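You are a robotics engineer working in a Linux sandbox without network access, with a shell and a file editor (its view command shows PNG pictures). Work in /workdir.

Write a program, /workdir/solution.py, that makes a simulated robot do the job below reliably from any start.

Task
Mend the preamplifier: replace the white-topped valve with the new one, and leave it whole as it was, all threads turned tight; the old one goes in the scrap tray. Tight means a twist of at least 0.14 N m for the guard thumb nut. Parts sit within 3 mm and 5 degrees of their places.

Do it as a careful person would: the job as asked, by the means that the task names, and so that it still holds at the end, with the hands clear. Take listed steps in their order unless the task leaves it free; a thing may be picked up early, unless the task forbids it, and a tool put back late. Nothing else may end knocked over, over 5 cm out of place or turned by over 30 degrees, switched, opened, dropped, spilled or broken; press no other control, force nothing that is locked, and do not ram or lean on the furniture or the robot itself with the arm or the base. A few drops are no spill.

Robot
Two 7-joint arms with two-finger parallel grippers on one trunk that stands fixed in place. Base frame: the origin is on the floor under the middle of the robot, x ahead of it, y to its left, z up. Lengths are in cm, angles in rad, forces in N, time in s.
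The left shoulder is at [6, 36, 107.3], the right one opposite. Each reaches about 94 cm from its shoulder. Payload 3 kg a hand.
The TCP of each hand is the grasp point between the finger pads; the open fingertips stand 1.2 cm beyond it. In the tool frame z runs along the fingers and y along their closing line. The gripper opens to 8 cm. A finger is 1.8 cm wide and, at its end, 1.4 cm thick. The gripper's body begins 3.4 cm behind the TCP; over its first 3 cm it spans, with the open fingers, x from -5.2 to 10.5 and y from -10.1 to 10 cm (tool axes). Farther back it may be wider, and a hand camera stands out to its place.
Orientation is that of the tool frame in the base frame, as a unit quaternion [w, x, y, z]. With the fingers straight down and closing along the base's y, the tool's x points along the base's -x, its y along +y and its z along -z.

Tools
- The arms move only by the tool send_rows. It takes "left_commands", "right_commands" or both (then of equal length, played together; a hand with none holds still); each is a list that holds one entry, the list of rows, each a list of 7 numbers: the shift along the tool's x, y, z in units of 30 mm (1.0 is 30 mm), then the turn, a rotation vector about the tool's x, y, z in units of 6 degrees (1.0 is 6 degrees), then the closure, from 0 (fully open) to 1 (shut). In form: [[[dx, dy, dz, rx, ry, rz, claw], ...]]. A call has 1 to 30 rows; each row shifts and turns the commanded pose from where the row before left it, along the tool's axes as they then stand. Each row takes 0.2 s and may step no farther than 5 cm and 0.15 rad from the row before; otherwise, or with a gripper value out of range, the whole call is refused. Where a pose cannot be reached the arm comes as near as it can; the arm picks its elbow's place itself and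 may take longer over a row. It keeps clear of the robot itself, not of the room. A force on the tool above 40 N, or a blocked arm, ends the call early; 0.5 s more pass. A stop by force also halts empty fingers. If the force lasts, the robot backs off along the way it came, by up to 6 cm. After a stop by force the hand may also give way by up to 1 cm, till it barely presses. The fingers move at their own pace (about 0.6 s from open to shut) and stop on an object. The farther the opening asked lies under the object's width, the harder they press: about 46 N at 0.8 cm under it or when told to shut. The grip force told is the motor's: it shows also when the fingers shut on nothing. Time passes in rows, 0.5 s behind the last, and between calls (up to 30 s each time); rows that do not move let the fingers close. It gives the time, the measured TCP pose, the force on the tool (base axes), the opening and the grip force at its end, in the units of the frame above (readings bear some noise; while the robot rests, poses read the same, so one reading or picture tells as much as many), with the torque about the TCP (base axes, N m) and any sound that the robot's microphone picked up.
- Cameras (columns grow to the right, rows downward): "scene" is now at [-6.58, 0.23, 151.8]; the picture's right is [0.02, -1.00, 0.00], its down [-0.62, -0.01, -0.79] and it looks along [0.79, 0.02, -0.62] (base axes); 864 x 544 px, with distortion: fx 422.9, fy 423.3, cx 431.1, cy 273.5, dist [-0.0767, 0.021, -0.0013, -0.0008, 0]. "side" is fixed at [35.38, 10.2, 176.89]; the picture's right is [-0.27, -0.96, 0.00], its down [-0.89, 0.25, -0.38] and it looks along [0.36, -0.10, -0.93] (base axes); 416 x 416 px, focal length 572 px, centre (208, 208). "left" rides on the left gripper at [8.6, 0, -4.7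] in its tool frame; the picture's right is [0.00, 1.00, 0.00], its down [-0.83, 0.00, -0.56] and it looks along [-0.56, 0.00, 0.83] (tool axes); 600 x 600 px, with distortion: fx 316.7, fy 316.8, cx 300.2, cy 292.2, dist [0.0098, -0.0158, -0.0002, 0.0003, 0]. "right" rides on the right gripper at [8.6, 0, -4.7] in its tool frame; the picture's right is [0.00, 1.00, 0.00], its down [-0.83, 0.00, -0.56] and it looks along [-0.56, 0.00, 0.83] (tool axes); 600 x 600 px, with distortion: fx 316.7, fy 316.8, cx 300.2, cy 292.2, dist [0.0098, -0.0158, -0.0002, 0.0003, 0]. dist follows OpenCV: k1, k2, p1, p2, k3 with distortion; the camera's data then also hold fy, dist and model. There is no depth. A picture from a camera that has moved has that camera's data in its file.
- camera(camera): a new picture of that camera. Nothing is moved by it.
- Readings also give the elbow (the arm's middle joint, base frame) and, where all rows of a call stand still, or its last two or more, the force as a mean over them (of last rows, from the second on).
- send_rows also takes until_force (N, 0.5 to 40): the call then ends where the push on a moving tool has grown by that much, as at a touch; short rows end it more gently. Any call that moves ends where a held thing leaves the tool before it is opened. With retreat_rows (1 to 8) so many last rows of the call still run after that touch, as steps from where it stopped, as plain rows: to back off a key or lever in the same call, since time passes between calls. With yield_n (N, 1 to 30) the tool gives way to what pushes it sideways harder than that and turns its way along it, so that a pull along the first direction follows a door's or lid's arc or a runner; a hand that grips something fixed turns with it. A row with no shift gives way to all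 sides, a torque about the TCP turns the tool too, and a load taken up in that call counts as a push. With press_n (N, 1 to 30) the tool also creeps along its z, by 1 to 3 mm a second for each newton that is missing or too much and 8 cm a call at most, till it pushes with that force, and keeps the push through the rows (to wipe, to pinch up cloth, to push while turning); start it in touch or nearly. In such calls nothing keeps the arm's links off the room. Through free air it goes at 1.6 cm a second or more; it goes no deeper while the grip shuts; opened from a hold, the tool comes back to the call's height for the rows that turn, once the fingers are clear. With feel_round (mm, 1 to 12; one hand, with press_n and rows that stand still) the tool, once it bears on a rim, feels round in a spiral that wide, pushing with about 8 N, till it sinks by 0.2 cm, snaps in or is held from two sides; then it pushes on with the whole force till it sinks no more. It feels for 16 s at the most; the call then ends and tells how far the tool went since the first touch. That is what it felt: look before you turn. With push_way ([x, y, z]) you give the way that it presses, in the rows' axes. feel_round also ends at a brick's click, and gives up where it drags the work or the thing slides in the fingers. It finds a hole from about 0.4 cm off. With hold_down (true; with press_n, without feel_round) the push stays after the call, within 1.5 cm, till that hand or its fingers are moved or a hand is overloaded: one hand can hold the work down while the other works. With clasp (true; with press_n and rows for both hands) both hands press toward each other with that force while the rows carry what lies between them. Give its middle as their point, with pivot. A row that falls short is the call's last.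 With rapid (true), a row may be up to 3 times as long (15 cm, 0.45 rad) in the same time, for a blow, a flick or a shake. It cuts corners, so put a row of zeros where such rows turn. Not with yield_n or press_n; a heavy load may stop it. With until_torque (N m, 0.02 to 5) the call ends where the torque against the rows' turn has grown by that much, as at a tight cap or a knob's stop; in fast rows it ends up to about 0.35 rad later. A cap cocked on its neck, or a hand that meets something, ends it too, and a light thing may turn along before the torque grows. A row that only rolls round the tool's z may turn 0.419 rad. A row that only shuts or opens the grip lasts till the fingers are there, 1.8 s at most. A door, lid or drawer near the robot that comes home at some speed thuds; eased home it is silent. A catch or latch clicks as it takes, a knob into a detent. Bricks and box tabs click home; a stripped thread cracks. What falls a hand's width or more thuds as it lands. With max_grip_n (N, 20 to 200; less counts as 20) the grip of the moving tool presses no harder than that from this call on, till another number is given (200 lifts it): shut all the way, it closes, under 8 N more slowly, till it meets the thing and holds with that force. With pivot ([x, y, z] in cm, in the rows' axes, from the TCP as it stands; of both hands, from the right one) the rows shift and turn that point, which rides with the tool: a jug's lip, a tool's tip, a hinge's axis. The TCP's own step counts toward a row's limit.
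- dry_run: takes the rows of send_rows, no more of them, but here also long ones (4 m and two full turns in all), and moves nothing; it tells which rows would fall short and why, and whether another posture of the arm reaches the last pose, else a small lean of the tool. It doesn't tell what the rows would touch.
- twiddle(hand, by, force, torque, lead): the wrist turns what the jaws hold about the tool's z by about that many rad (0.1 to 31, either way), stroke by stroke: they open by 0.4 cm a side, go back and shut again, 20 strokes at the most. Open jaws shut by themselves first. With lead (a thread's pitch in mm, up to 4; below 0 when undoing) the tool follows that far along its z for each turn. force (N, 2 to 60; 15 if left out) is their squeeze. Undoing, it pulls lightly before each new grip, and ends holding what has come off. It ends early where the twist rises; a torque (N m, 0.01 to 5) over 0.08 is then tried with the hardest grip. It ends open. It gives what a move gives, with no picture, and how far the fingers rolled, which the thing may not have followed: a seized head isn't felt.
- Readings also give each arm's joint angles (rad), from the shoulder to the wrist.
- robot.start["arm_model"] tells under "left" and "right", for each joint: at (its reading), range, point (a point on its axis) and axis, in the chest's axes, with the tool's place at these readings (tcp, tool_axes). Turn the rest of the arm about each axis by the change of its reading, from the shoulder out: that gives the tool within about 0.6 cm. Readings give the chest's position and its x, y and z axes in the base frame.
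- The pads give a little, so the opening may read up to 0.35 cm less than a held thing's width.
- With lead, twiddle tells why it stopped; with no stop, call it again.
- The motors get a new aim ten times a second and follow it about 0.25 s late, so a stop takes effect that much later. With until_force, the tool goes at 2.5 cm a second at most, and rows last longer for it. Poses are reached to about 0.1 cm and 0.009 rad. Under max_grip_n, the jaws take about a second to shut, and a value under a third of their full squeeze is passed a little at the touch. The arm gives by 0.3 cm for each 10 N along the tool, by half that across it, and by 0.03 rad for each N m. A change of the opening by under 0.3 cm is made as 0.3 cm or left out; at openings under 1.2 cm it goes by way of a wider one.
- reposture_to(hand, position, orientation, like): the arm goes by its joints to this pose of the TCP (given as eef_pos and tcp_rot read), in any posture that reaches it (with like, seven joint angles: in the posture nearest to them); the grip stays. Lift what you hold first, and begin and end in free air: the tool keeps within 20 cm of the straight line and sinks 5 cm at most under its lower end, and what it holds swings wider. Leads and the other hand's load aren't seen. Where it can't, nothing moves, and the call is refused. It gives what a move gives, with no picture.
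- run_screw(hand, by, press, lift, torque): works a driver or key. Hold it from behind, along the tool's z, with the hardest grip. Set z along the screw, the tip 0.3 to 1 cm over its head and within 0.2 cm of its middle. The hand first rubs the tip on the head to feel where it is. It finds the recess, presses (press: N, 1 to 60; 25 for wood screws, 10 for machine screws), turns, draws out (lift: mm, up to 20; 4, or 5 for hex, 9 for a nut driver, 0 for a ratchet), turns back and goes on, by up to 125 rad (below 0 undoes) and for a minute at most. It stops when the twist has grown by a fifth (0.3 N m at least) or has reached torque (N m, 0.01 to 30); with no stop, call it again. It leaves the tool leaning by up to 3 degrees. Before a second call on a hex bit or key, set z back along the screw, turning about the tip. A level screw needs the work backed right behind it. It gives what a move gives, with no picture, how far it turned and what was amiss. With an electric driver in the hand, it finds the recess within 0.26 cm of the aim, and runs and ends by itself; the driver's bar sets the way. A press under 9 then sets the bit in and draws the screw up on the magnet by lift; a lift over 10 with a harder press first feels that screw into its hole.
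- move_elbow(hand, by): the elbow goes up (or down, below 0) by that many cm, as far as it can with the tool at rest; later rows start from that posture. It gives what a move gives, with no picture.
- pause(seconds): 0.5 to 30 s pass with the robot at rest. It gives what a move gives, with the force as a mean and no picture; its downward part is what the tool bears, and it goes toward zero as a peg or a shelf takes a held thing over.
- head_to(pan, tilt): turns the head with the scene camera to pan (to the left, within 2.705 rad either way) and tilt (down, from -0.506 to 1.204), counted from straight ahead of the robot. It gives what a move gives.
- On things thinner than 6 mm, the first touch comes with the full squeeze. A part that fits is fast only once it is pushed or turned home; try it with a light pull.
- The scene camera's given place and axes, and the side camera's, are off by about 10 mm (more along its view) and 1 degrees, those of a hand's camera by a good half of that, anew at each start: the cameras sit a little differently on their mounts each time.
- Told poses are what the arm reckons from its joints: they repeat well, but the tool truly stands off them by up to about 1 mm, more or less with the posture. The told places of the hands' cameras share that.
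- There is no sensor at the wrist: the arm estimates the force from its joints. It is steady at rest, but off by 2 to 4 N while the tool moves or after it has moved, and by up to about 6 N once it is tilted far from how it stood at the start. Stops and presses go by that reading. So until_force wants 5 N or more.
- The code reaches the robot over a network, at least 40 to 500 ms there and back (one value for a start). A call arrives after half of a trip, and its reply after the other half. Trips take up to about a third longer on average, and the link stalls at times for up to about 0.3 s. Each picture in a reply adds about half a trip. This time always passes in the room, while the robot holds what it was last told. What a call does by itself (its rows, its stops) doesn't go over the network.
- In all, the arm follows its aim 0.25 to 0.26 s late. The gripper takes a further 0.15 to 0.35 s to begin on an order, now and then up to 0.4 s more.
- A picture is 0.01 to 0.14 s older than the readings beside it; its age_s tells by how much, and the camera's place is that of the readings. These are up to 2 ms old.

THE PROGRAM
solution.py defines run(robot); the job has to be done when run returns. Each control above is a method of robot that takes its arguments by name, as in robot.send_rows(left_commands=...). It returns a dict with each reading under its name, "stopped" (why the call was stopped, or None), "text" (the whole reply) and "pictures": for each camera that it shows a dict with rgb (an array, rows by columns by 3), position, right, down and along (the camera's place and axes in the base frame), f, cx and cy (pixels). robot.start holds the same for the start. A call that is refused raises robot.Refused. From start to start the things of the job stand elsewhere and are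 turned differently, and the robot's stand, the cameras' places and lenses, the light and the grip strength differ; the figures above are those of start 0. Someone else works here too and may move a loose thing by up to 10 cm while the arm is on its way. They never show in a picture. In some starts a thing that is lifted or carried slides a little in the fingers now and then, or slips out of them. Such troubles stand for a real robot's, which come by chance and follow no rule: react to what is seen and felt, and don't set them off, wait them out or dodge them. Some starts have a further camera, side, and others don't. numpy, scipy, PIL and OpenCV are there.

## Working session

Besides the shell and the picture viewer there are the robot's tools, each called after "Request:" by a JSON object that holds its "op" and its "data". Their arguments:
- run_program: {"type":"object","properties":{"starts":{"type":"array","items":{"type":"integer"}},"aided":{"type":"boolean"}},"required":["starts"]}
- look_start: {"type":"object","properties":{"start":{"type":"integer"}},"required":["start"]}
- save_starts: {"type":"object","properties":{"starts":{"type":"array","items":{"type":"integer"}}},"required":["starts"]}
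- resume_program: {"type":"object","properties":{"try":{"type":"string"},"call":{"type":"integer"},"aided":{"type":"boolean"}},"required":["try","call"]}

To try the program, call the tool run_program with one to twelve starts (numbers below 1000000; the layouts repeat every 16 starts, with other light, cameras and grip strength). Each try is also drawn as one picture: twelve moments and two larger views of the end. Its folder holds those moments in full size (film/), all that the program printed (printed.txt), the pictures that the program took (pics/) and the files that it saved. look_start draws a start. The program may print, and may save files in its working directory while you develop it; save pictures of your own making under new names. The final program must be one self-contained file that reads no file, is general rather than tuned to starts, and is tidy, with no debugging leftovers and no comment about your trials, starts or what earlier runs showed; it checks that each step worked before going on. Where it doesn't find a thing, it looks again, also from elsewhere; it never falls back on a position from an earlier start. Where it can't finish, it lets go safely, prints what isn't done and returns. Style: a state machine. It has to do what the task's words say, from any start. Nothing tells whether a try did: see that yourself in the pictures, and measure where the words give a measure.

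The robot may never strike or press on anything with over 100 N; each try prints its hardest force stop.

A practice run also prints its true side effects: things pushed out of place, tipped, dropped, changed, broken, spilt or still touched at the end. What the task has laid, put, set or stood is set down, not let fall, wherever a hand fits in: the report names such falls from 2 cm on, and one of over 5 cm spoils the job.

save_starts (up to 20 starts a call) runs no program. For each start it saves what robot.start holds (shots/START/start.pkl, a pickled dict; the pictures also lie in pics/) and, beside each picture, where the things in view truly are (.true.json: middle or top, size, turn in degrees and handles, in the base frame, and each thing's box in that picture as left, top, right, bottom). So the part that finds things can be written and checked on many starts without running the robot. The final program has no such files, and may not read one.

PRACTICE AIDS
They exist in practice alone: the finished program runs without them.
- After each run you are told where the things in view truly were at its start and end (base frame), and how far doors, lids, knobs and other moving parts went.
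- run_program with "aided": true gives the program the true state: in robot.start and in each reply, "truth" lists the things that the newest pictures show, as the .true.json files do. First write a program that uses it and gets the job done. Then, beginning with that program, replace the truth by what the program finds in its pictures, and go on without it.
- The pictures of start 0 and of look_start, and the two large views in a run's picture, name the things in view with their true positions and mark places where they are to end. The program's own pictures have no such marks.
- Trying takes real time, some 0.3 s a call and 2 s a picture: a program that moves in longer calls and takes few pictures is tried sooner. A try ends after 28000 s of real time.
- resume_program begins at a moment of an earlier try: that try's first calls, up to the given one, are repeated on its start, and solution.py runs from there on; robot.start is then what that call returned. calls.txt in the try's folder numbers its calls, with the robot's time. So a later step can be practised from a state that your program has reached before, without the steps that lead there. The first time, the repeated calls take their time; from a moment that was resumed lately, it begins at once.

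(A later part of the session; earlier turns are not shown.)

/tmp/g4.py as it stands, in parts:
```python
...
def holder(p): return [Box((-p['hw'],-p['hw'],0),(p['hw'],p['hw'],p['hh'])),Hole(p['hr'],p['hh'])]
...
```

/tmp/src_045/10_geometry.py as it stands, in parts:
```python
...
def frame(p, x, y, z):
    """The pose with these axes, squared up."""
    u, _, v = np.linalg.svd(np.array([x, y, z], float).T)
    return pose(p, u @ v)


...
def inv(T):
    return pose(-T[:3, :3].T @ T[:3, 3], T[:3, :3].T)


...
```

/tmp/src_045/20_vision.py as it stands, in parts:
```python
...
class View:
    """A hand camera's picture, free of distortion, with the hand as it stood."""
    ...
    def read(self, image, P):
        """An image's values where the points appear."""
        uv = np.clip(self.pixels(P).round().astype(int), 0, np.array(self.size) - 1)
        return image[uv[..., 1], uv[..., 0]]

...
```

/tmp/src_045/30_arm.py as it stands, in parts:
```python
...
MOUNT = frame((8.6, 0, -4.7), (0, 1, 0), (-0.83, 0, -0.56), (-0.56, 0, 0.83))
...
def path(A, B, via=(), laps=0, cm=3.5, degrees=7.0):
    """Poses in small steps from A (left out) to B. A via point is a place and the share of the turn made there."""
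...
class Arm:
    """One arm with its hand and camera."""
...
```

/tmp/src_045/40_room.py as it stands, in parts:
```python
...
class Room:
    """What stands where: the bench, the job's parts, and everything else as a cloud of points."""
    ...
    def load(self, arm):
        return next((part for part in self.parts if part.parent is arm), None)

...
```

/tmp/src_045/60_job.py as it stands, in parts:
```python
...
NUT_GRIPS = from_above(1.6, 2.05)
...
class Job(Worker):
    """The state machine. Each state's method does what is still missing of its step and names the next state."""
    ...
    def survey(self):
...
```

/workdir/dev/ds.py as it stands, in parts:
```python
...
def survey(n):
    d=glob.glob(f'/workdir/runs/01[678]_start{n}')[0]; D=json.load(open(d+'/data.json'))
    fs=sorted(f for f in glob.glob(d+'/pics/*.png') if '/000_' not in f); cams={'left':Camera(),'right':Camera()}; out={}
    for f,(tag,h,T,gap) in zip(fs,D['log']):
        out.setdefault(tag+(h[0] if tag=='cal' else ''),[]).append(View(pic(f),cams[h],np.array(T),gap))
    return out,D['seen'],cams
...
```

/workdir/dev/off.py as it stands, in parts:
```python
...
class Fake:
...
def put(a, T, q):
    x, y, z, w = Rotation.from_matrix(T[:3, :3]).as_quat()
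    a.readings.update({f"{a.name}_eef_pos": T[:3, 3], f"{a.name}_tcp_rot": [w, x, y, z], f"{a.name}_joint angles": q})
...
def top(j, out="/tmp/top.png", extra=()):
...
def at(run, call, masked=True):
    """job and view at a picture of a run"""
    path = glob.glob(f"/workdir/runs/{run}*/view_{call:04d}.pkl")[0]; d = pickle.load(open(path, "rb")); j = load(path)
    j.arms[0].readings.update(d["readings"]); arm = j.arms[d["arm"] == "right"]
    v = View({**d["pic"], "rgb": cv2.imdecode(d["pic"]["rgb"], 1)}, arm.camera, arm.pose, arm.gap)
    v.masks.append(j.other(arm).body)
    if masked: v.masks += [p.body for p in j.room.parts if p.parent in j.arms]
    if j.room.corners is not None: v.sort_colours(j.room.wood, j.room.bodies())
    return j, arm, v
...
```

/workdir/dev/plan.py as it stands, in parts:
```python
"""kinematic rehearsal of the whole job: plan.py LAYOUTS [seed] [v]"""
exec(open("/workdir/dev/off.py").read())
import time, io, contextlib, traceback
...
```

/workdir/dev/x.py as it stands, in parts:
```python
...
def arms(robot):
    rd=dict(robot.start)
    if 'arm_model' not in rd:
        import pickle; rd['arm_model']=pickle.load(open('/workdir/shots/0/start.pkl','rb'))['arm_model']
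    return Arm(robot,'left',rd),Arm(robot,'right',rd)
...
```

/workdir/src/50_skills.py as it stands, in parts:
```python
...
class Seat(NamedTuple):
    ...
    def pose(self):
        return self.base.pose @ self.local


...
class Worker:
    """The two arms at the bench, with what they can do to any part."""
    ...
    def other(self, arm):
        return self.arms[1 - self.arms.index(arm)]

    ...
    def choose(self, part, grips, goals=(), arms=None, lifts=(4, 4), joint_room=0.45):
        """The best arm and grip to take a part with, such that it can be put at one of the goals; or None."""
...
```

Request:
{"op": "run_program", "data": {"starts": [125,135]}}

```text
start 125: the program ran to its end; ended at 318 s after 145 calls; force stops 0; side effects: none; picture: runs/046_start125/film.png
truly, at the start (base frame, cm): guard plate middle [71.1, 15.0, 93.9], turned -90.0 degrees; valve middle [69.2, 39.5, 81.5], turned 82.0 degrees; valve shield middle [71.1, 15.0, 88.8], turned -90.0 degrees; guard thumb nut middle [71.1, 20.6, 95.1], turned -90.0 degrees; guard thumb nut middle [71.1, 9.4, 95.1], turned -90.0 degrees; white-topped valve middle [71.1, 15.0, 88.7], turned -90.0 degrees; scrap tray top [73.6, -19.8, 80.4], turned -57.0 degrees; scrap tray middle [73.6, -19.8, 81.2], turned -57.0 degrees; pencil middle [92.3, -13.4, 88.9], turned -29.0 degrees; pen middle [92.6, -16.5, 87.5], turned 29.0 degrees; pen middle [94.9, -17.8, 87.5], turned 91.0 degrees
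truly, at the end (base frame, cm): guard plate middle [71.1, 15.0, 93.9], turned -90.0 degrees; valve middle [75.9, 31.8, 83.5], turned 30.0 degrees; valve shield middle [71.1, 15.0, 88.8], turned -90.0 degrees; guard thumb nut middle [71.1, 20.6, 95.1], turned -90.0 degrees; guard thumb nut middle [71.1, 9.4, 95.1], turned -90.0 degrees; white-topped valve middle [71.1, 15.0, 88.7], turned -90.0 degrees; scrap tray top [73.6, -19.8, 80.4], turned -57.0 degrees
truly, parts that move: top sideboard drawer slides from 0 (shut) to 308 (open) mm: 0 at the start, 0 to 0 on the way, 0 at the end; left sideboard door turns from 0 (shut) to 108 (open) degrees: 0 at the start, 0 to 0 on the way, 0 at the end
Trying to undo the thumb nuts: the left nut can't be reached
Trying to undo the thumb nuts: the left nut can't be reached
Trying to undo the thumb nuts: the left nut can't be reached
Trying to undo the thumb nuts: the left nut can't be reached
Trying to undo the thumb nuts: the left nut can't be reached
Trying to undo the thumb nuts: the left nut can't be reached
Trying to undo the thumb nuts: the left nut can't be reached
Trying to undo the thumb nuts: the left nut can't be reached
Trying to undo the thumb nuts: the left nut can't be reached
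Trying to undo the thumb nuts: the left nut can't be reached
Trying to undo the thumb nuts: the left nut can't be reached
Trying to undo the thumb nuts: the left nut can't be reached
Trying to undo the thumb nuts: the left nut can't be reached
Trying to undo the thumb nuts: the left nut can't be reached
Trying to undo the thumb nuts: the left nut can't be reached
Not done: undo the thumb nuts; take off the guard plate; take off the shield; put the old valve in the scrap tray; fit the new valve; put the shield back; put the guard plate back; tighten the thumb nuts; check the work

start 135: the program ran to its end; ended at 1227 s after 290 calls; force stops 0; side effects: none; picture: runs/046_start135/film.png
truly, at the start (base frame, cm): guard plate middle [66.1, 10.0, 93.9], turned -90.0 degrees; valve middle [65.5, -6.8, 81.5], turned -91.0 degrees; valve shield middle [66.1, 10.0, 88.8], turned -90.0 degrees; guard thumb nut middle [66.1, 15.6, 95.1], turned -90.0 degrees; guard thumb nut middle [66.1, 4.4, 95.1], turned -90.0 degrees; white-topped valve middle [66.1, 10.0, 88.7], turned -90.0 degrees; scrap tray top [74.4, -22.3, 80.4], turned -106.0 degrees; valve holder middle [63.6, 23.4, 81.0], turned -77.0 degrees; valve preamplifier middle [67.3, 10.0, 87.7], turned -90.0 degrees; scrap tray middle [74.4, -22.3, 81.2], turned -106.0 degrees; pencil middle [87.3, -18.4, 88.9], turned -29.0 degrees; pen middle [87.6, -21.5, 87.5], turned 29.0 degrees
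truly, at the end (base frame, cm): guard plate middle [66.0, 10.1, 93.9], turned -89.0 degrees; valve middle [66.0, 10.0, 88.7], turned -90.0 degrees; valve shield middle [66.0, 10.0, 88.8], turned -90.0 degrees; guard thumb nut middle [65.9, 15.6, 95.1], turned -108.0 degrees; guard thumb nut middle [66.0, 4.4, 95.1], turned 92.0 degrees; white-topped valve middle [74.7, -22.3, 81.9], turned 162.0 degrees; scrap tray top [74.4, -22.3, 80.4], turned -106.0 degrees; valve holder middle [63.7, 23.4, 81.0], turned -77.0 degrees
truly, parts that move: top sideboard drawer slides from 0 (shut) to 308 (open) mm: 0 at the start, 0 to 0 on the way, 0 at the end; left sideboard door turns from 0 (shut) to 108 (open) degrees: 0 at the start, 0 to 0 on the way, 0 at the end
The preamplifier is mended.
```

View /workdir/runs/046_start125/film.png

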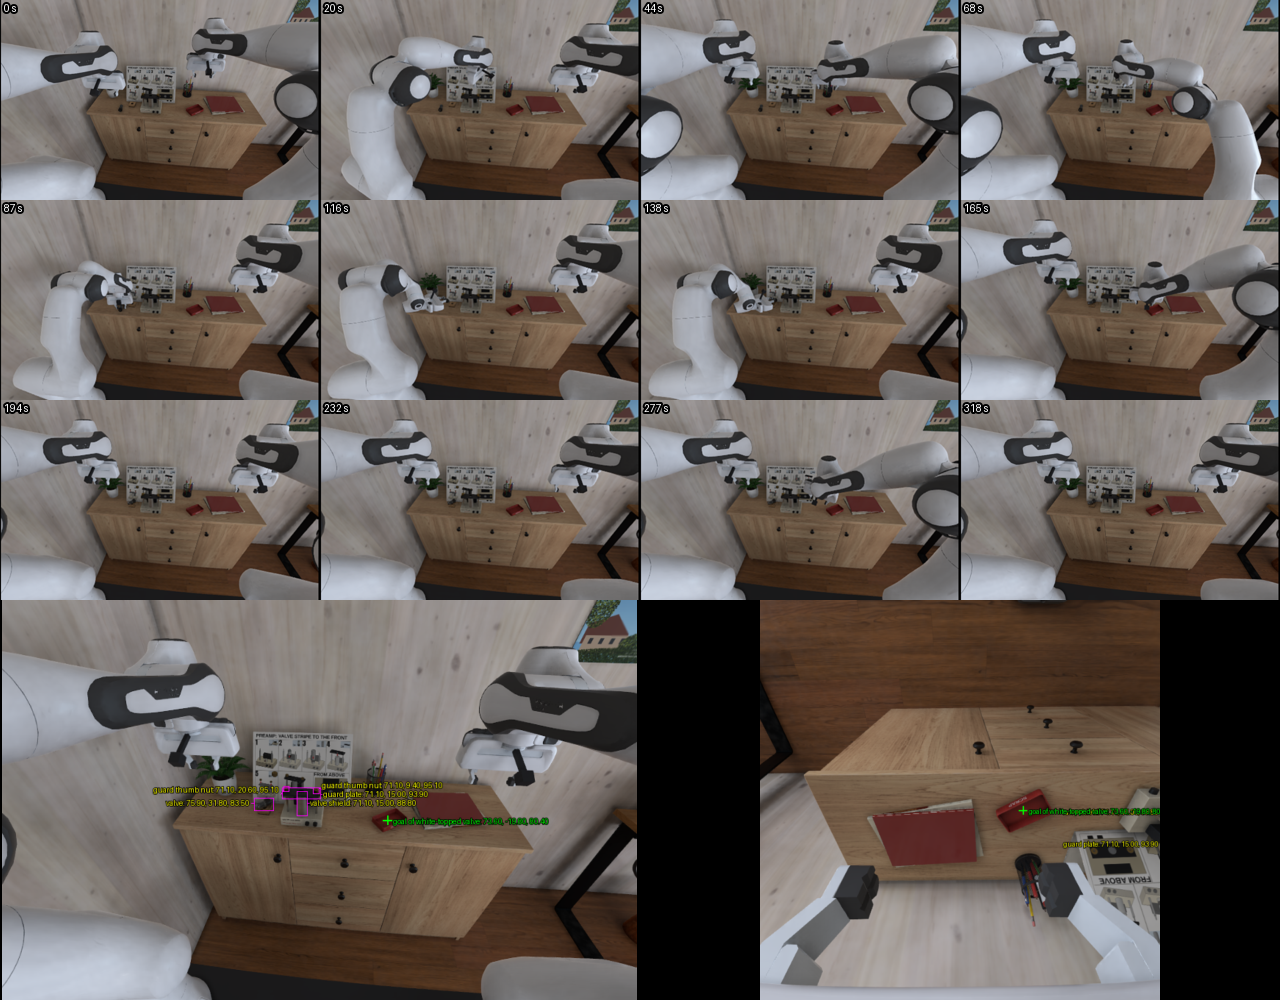

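```bash
cd /workdir; sed -n 30,80p runs/046_start125/calls.txt | cut -c1-110; ls runs/046_start125/pics | wc -l; ls runs/046_start125/pics | head -70 | tr '\n' ' '
```

```text
30 53.2 s camera
31 56.9 s send_rows
32 57.2 s camera
33 60.8 s send_rows
34 61.1 s camera
35 68.1 s send_rows
36 73.2 s send_rows
37 80.3 s send_rows
38 80.6 s camera
39 82.0 s send_rows
40 84.5 s send_rows
41 84.8 s camera
42 87.0 s send_rows
43 88.2 s send_rows
44 89.6 s send_rows
45 92.4 s send_rows
46 93.8 s send_rows
47 94.1 s camera
48 109.0 s send_rows
49 114.4 s send_rows
50 116.3 s send_rows
51 116.6 s camera
52 118.7 s send_rows
53 120.0 s send_rows
54 122.3 s send_rows
55 124.1 s send_rows
56 124.4 s camera
57 137.7 s send_rows
58 139.1 s send_rows
59 141.1 s send_rows
60 147.0 s send_rows
61 147.3 s camera
62 149.9 s send_rows
63 153.0 s send_rows
64 153.3 s camera
65 156.7 s send_rows
66 159.2 s send_rows
67 159.6 s camera
68 162.2 s send_rows
69 165.4 s send_rows
70 165.7 s camera
71 169.2 s send_rows
72 171.7 s send_rows
73 172.0 s camera
74 174.7 s send_rows
75 177.8 s send_rows
76 178.1 s camera
77 181.5 s send_rows
78 184.0 s send_rows
79 184.3 s camera
80 186.9 s send_rows
106
000_left.json 000_left.png 000_right.json 000_right.png 000_scene.json 000_scene.png 000_side.json 000_side.png 003_left.json 003_left.png 006_left.json 006_left.png 008_left.json 008_left.png 011_left.json 011_left.png 013_left.json 013_left.png 016_left.json 016_left.png 018_left.json 018_left.png 021_left.json 021_left.png 023_left.json 023_left.png 027_right.json 027_right.png 029_right.json 029_right.png 032_right.json 032_right.png 035_right.json 035_right.png 037_right.json 037_right.png 040_right.json 040_right.png 042_right.json 042_right.png 049_left.json 049_left.png 052_left.json 052_left.png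 060_left.json 060_left.png 066_left.json 066_left.png 072_left.json 072_left.png 079_left.json 079_left.png 082_right.json 082_right.png 086_left.json 086_left.png 090_right.json 090_right.png 093_left.json 093_left.png 097_right.json 097_right.png 101_left.json 101_left.png 104_right.json 104_right.png 108_left.json 108_left.png 111_right.json 111_right.png 
```

```bash
cd /workdir && python - <<'E'
import cv2, numpy as np
ims=[cv2.putText(cv2.imread(f"runs/046_start125/pics/{n}.png"),n,(10,30),0,1,(0,255,255),2) for n in ["052_left","060_left","066_left","072_left","079_left","086_left"]]
cv2.imwrite("/tmp/m.png",cv2.resize(np.vstack([np.hstack(ims[:3]),np.hstack(ims[3:])]),None,fx=.8,fy=.8))
E
ls runs/046_start125; python -c "
import json
for n in ['060_left','066_left','072_left']:
    d=json.load(open(f'/workdir/runs/046_start125/pics/{n}.json')); print(n,{k:d[k] for k in ('position','along','right')})"
```

```text
calls.txt
film
film.png
pics
printed.txt
solution.py
060_left {'position': [79.64, 41.18, 87.87], 'along': [-0.7416, -0.1222, -0.6597], 'right': [0.1677, -0.9858, -0.006]}
066_left {'position': [68.95, 38.9, 98.48], 'along': [0.461, -0.5153, -0.7224], 'right': [-0.7467, -0.6651, -0.0021]}
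072_left {'position': [73.37, 33.78, 95.91], 'along': [0.4655, -0.52, -0.7161], 'right': [-0.7488, -0.6627, -0.0055]}
```

View /tmp/m.png

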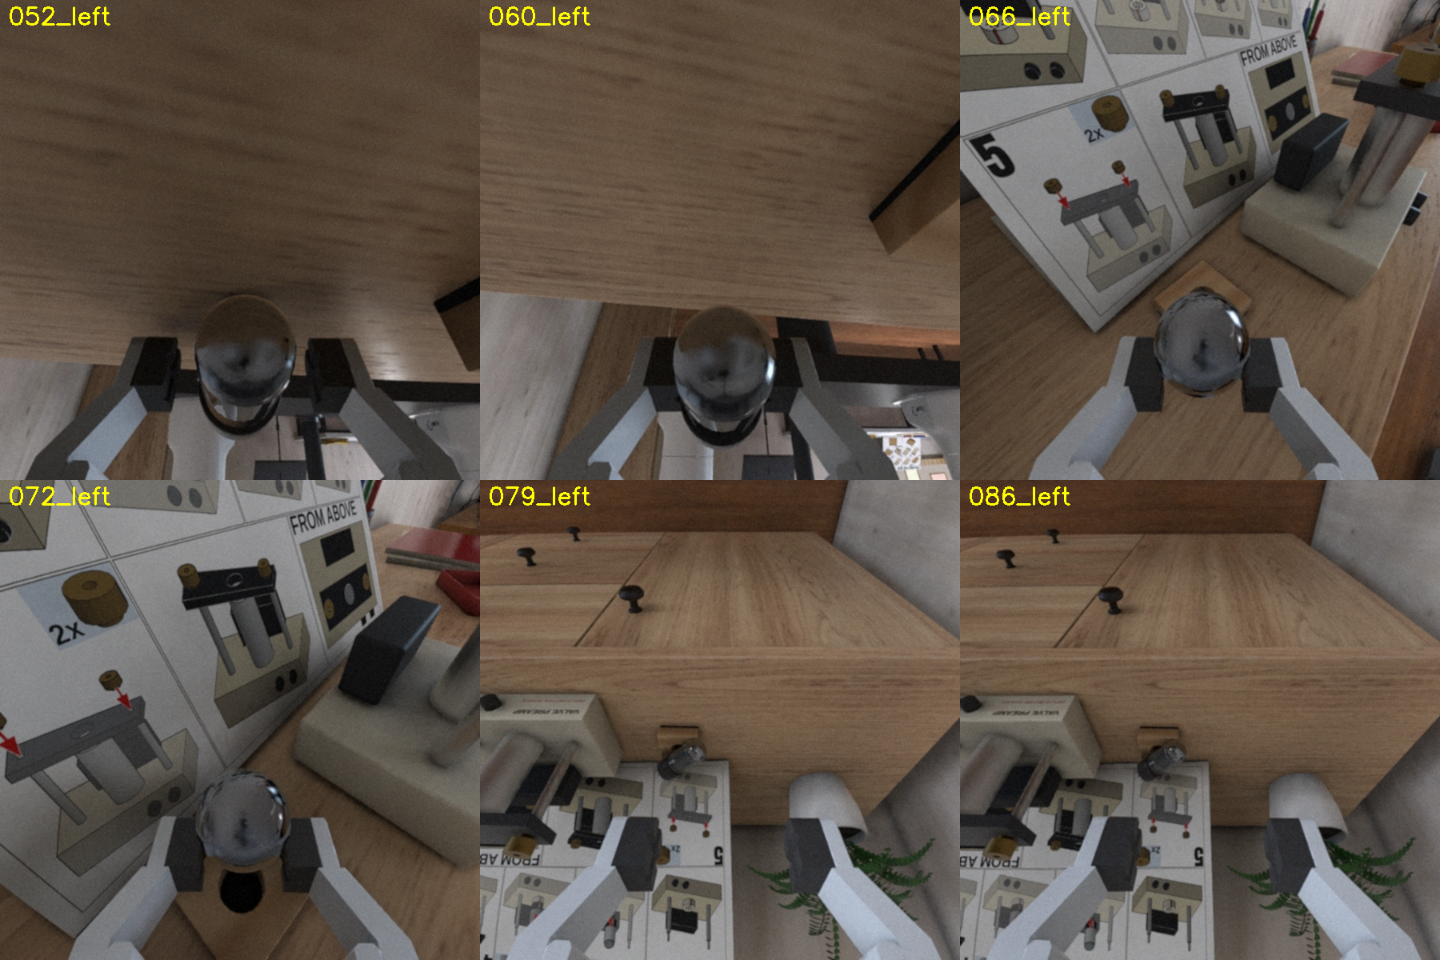

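```bash
cd /workdir && cat > dev/replay.py <<'E'
"""replays the survey of a clean run from its pictures: j, pic = replay(RUN)"""
exec(open("/workdir/dev/off.py").read())
import json
def replay(run, survey=True):
    d = glob.glob(f"/workdir/runs/{run}*")[0]; n = int(d.split("start")[1]); j = Job(Fake(n))
    files = [f for f in sorted(glob.glob(d + "/pics/*.png")) if not os.path.basename(f).startswith("000")]
    def pic(f, gap=8.0):
        f = f if "/" in f else f"{d}/pics/{f}.png"
        p = json.load(open(f[:-4] + ".json")); p["rgb"] = cv2.imread(f)[..., ::-1]; arm = j.arms["right" in os.path.basename(f)]
        put(arm, frame(*(p[k] for k in ("position", "right", "down", "along"))) @ inv(MOUNT), arm.home_joints); arm.readings[f"{arm.name}_finger_gap"] = gap
        return View(p, arm.camera, arm.pose, gap)
    def picture(arm):
        f = files.pop(0); assert arm.name in os.path.basename(f), f
        return pic(f)
    def travel(s, arm, goal, alone=True): o = s.other(arm); put(o, o.home, o.home_joints)
    Arm.picture, Worker.travel = picture, travel
    _chart = Room.chart; j.charts = []
    def chart(s, *a): j.charts.append(a); _chart(s, *a)
    Room.chart = chart
    if survey: j.survey()
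    Room.chart = _chart
    for a in j.arms: put(a, a.home, a.home_joints)
    return j, pic
E
cat > /tmp/t4.py <<'E'
exec(open("/workdir/dev/replay.py").read())
j,pic=replay("046_start125")
print(j.amp.pose[:3,3], j.holder.middle, j.new.middle, j.room.corners, len(j.room.clutter))
C=j.room.clutter-j.amp.pose[:3,3]; near=C[(C[:,0]<9)&(abs(C[:,1])<25)]; print(len(near)); print(near[:60].round(1).tolist())
print(j.choose(j.nuts[0],NUT_GRIPS,joint_room=1.5) is not None); top(j)
E
OMP_NUM_THREADS=1 python /tmp/t4.py
```

```text
[71.15 14.96 79.88] [75.62 31.62 81.88] [68.91 39.44 81.45] [[ 62.77 -37.48]
 [102.41  67.14]] 10280
0
[]
True
```

```bash
cd /workdir; ls; wc -l src/*.py
```

```text
__pycache__
dev
pics
runs
shots
solution.py
src
start0
summ.py
    21 src/00_head.py
   238 src/10_geometry.py
   148 src/15_parts.py
   263 src/20_vision.py
   238 src/30_arm.py
   306 src/40_room.py
   629 src/50_skills.py
   581 src/60_job.py
  2424 total
```

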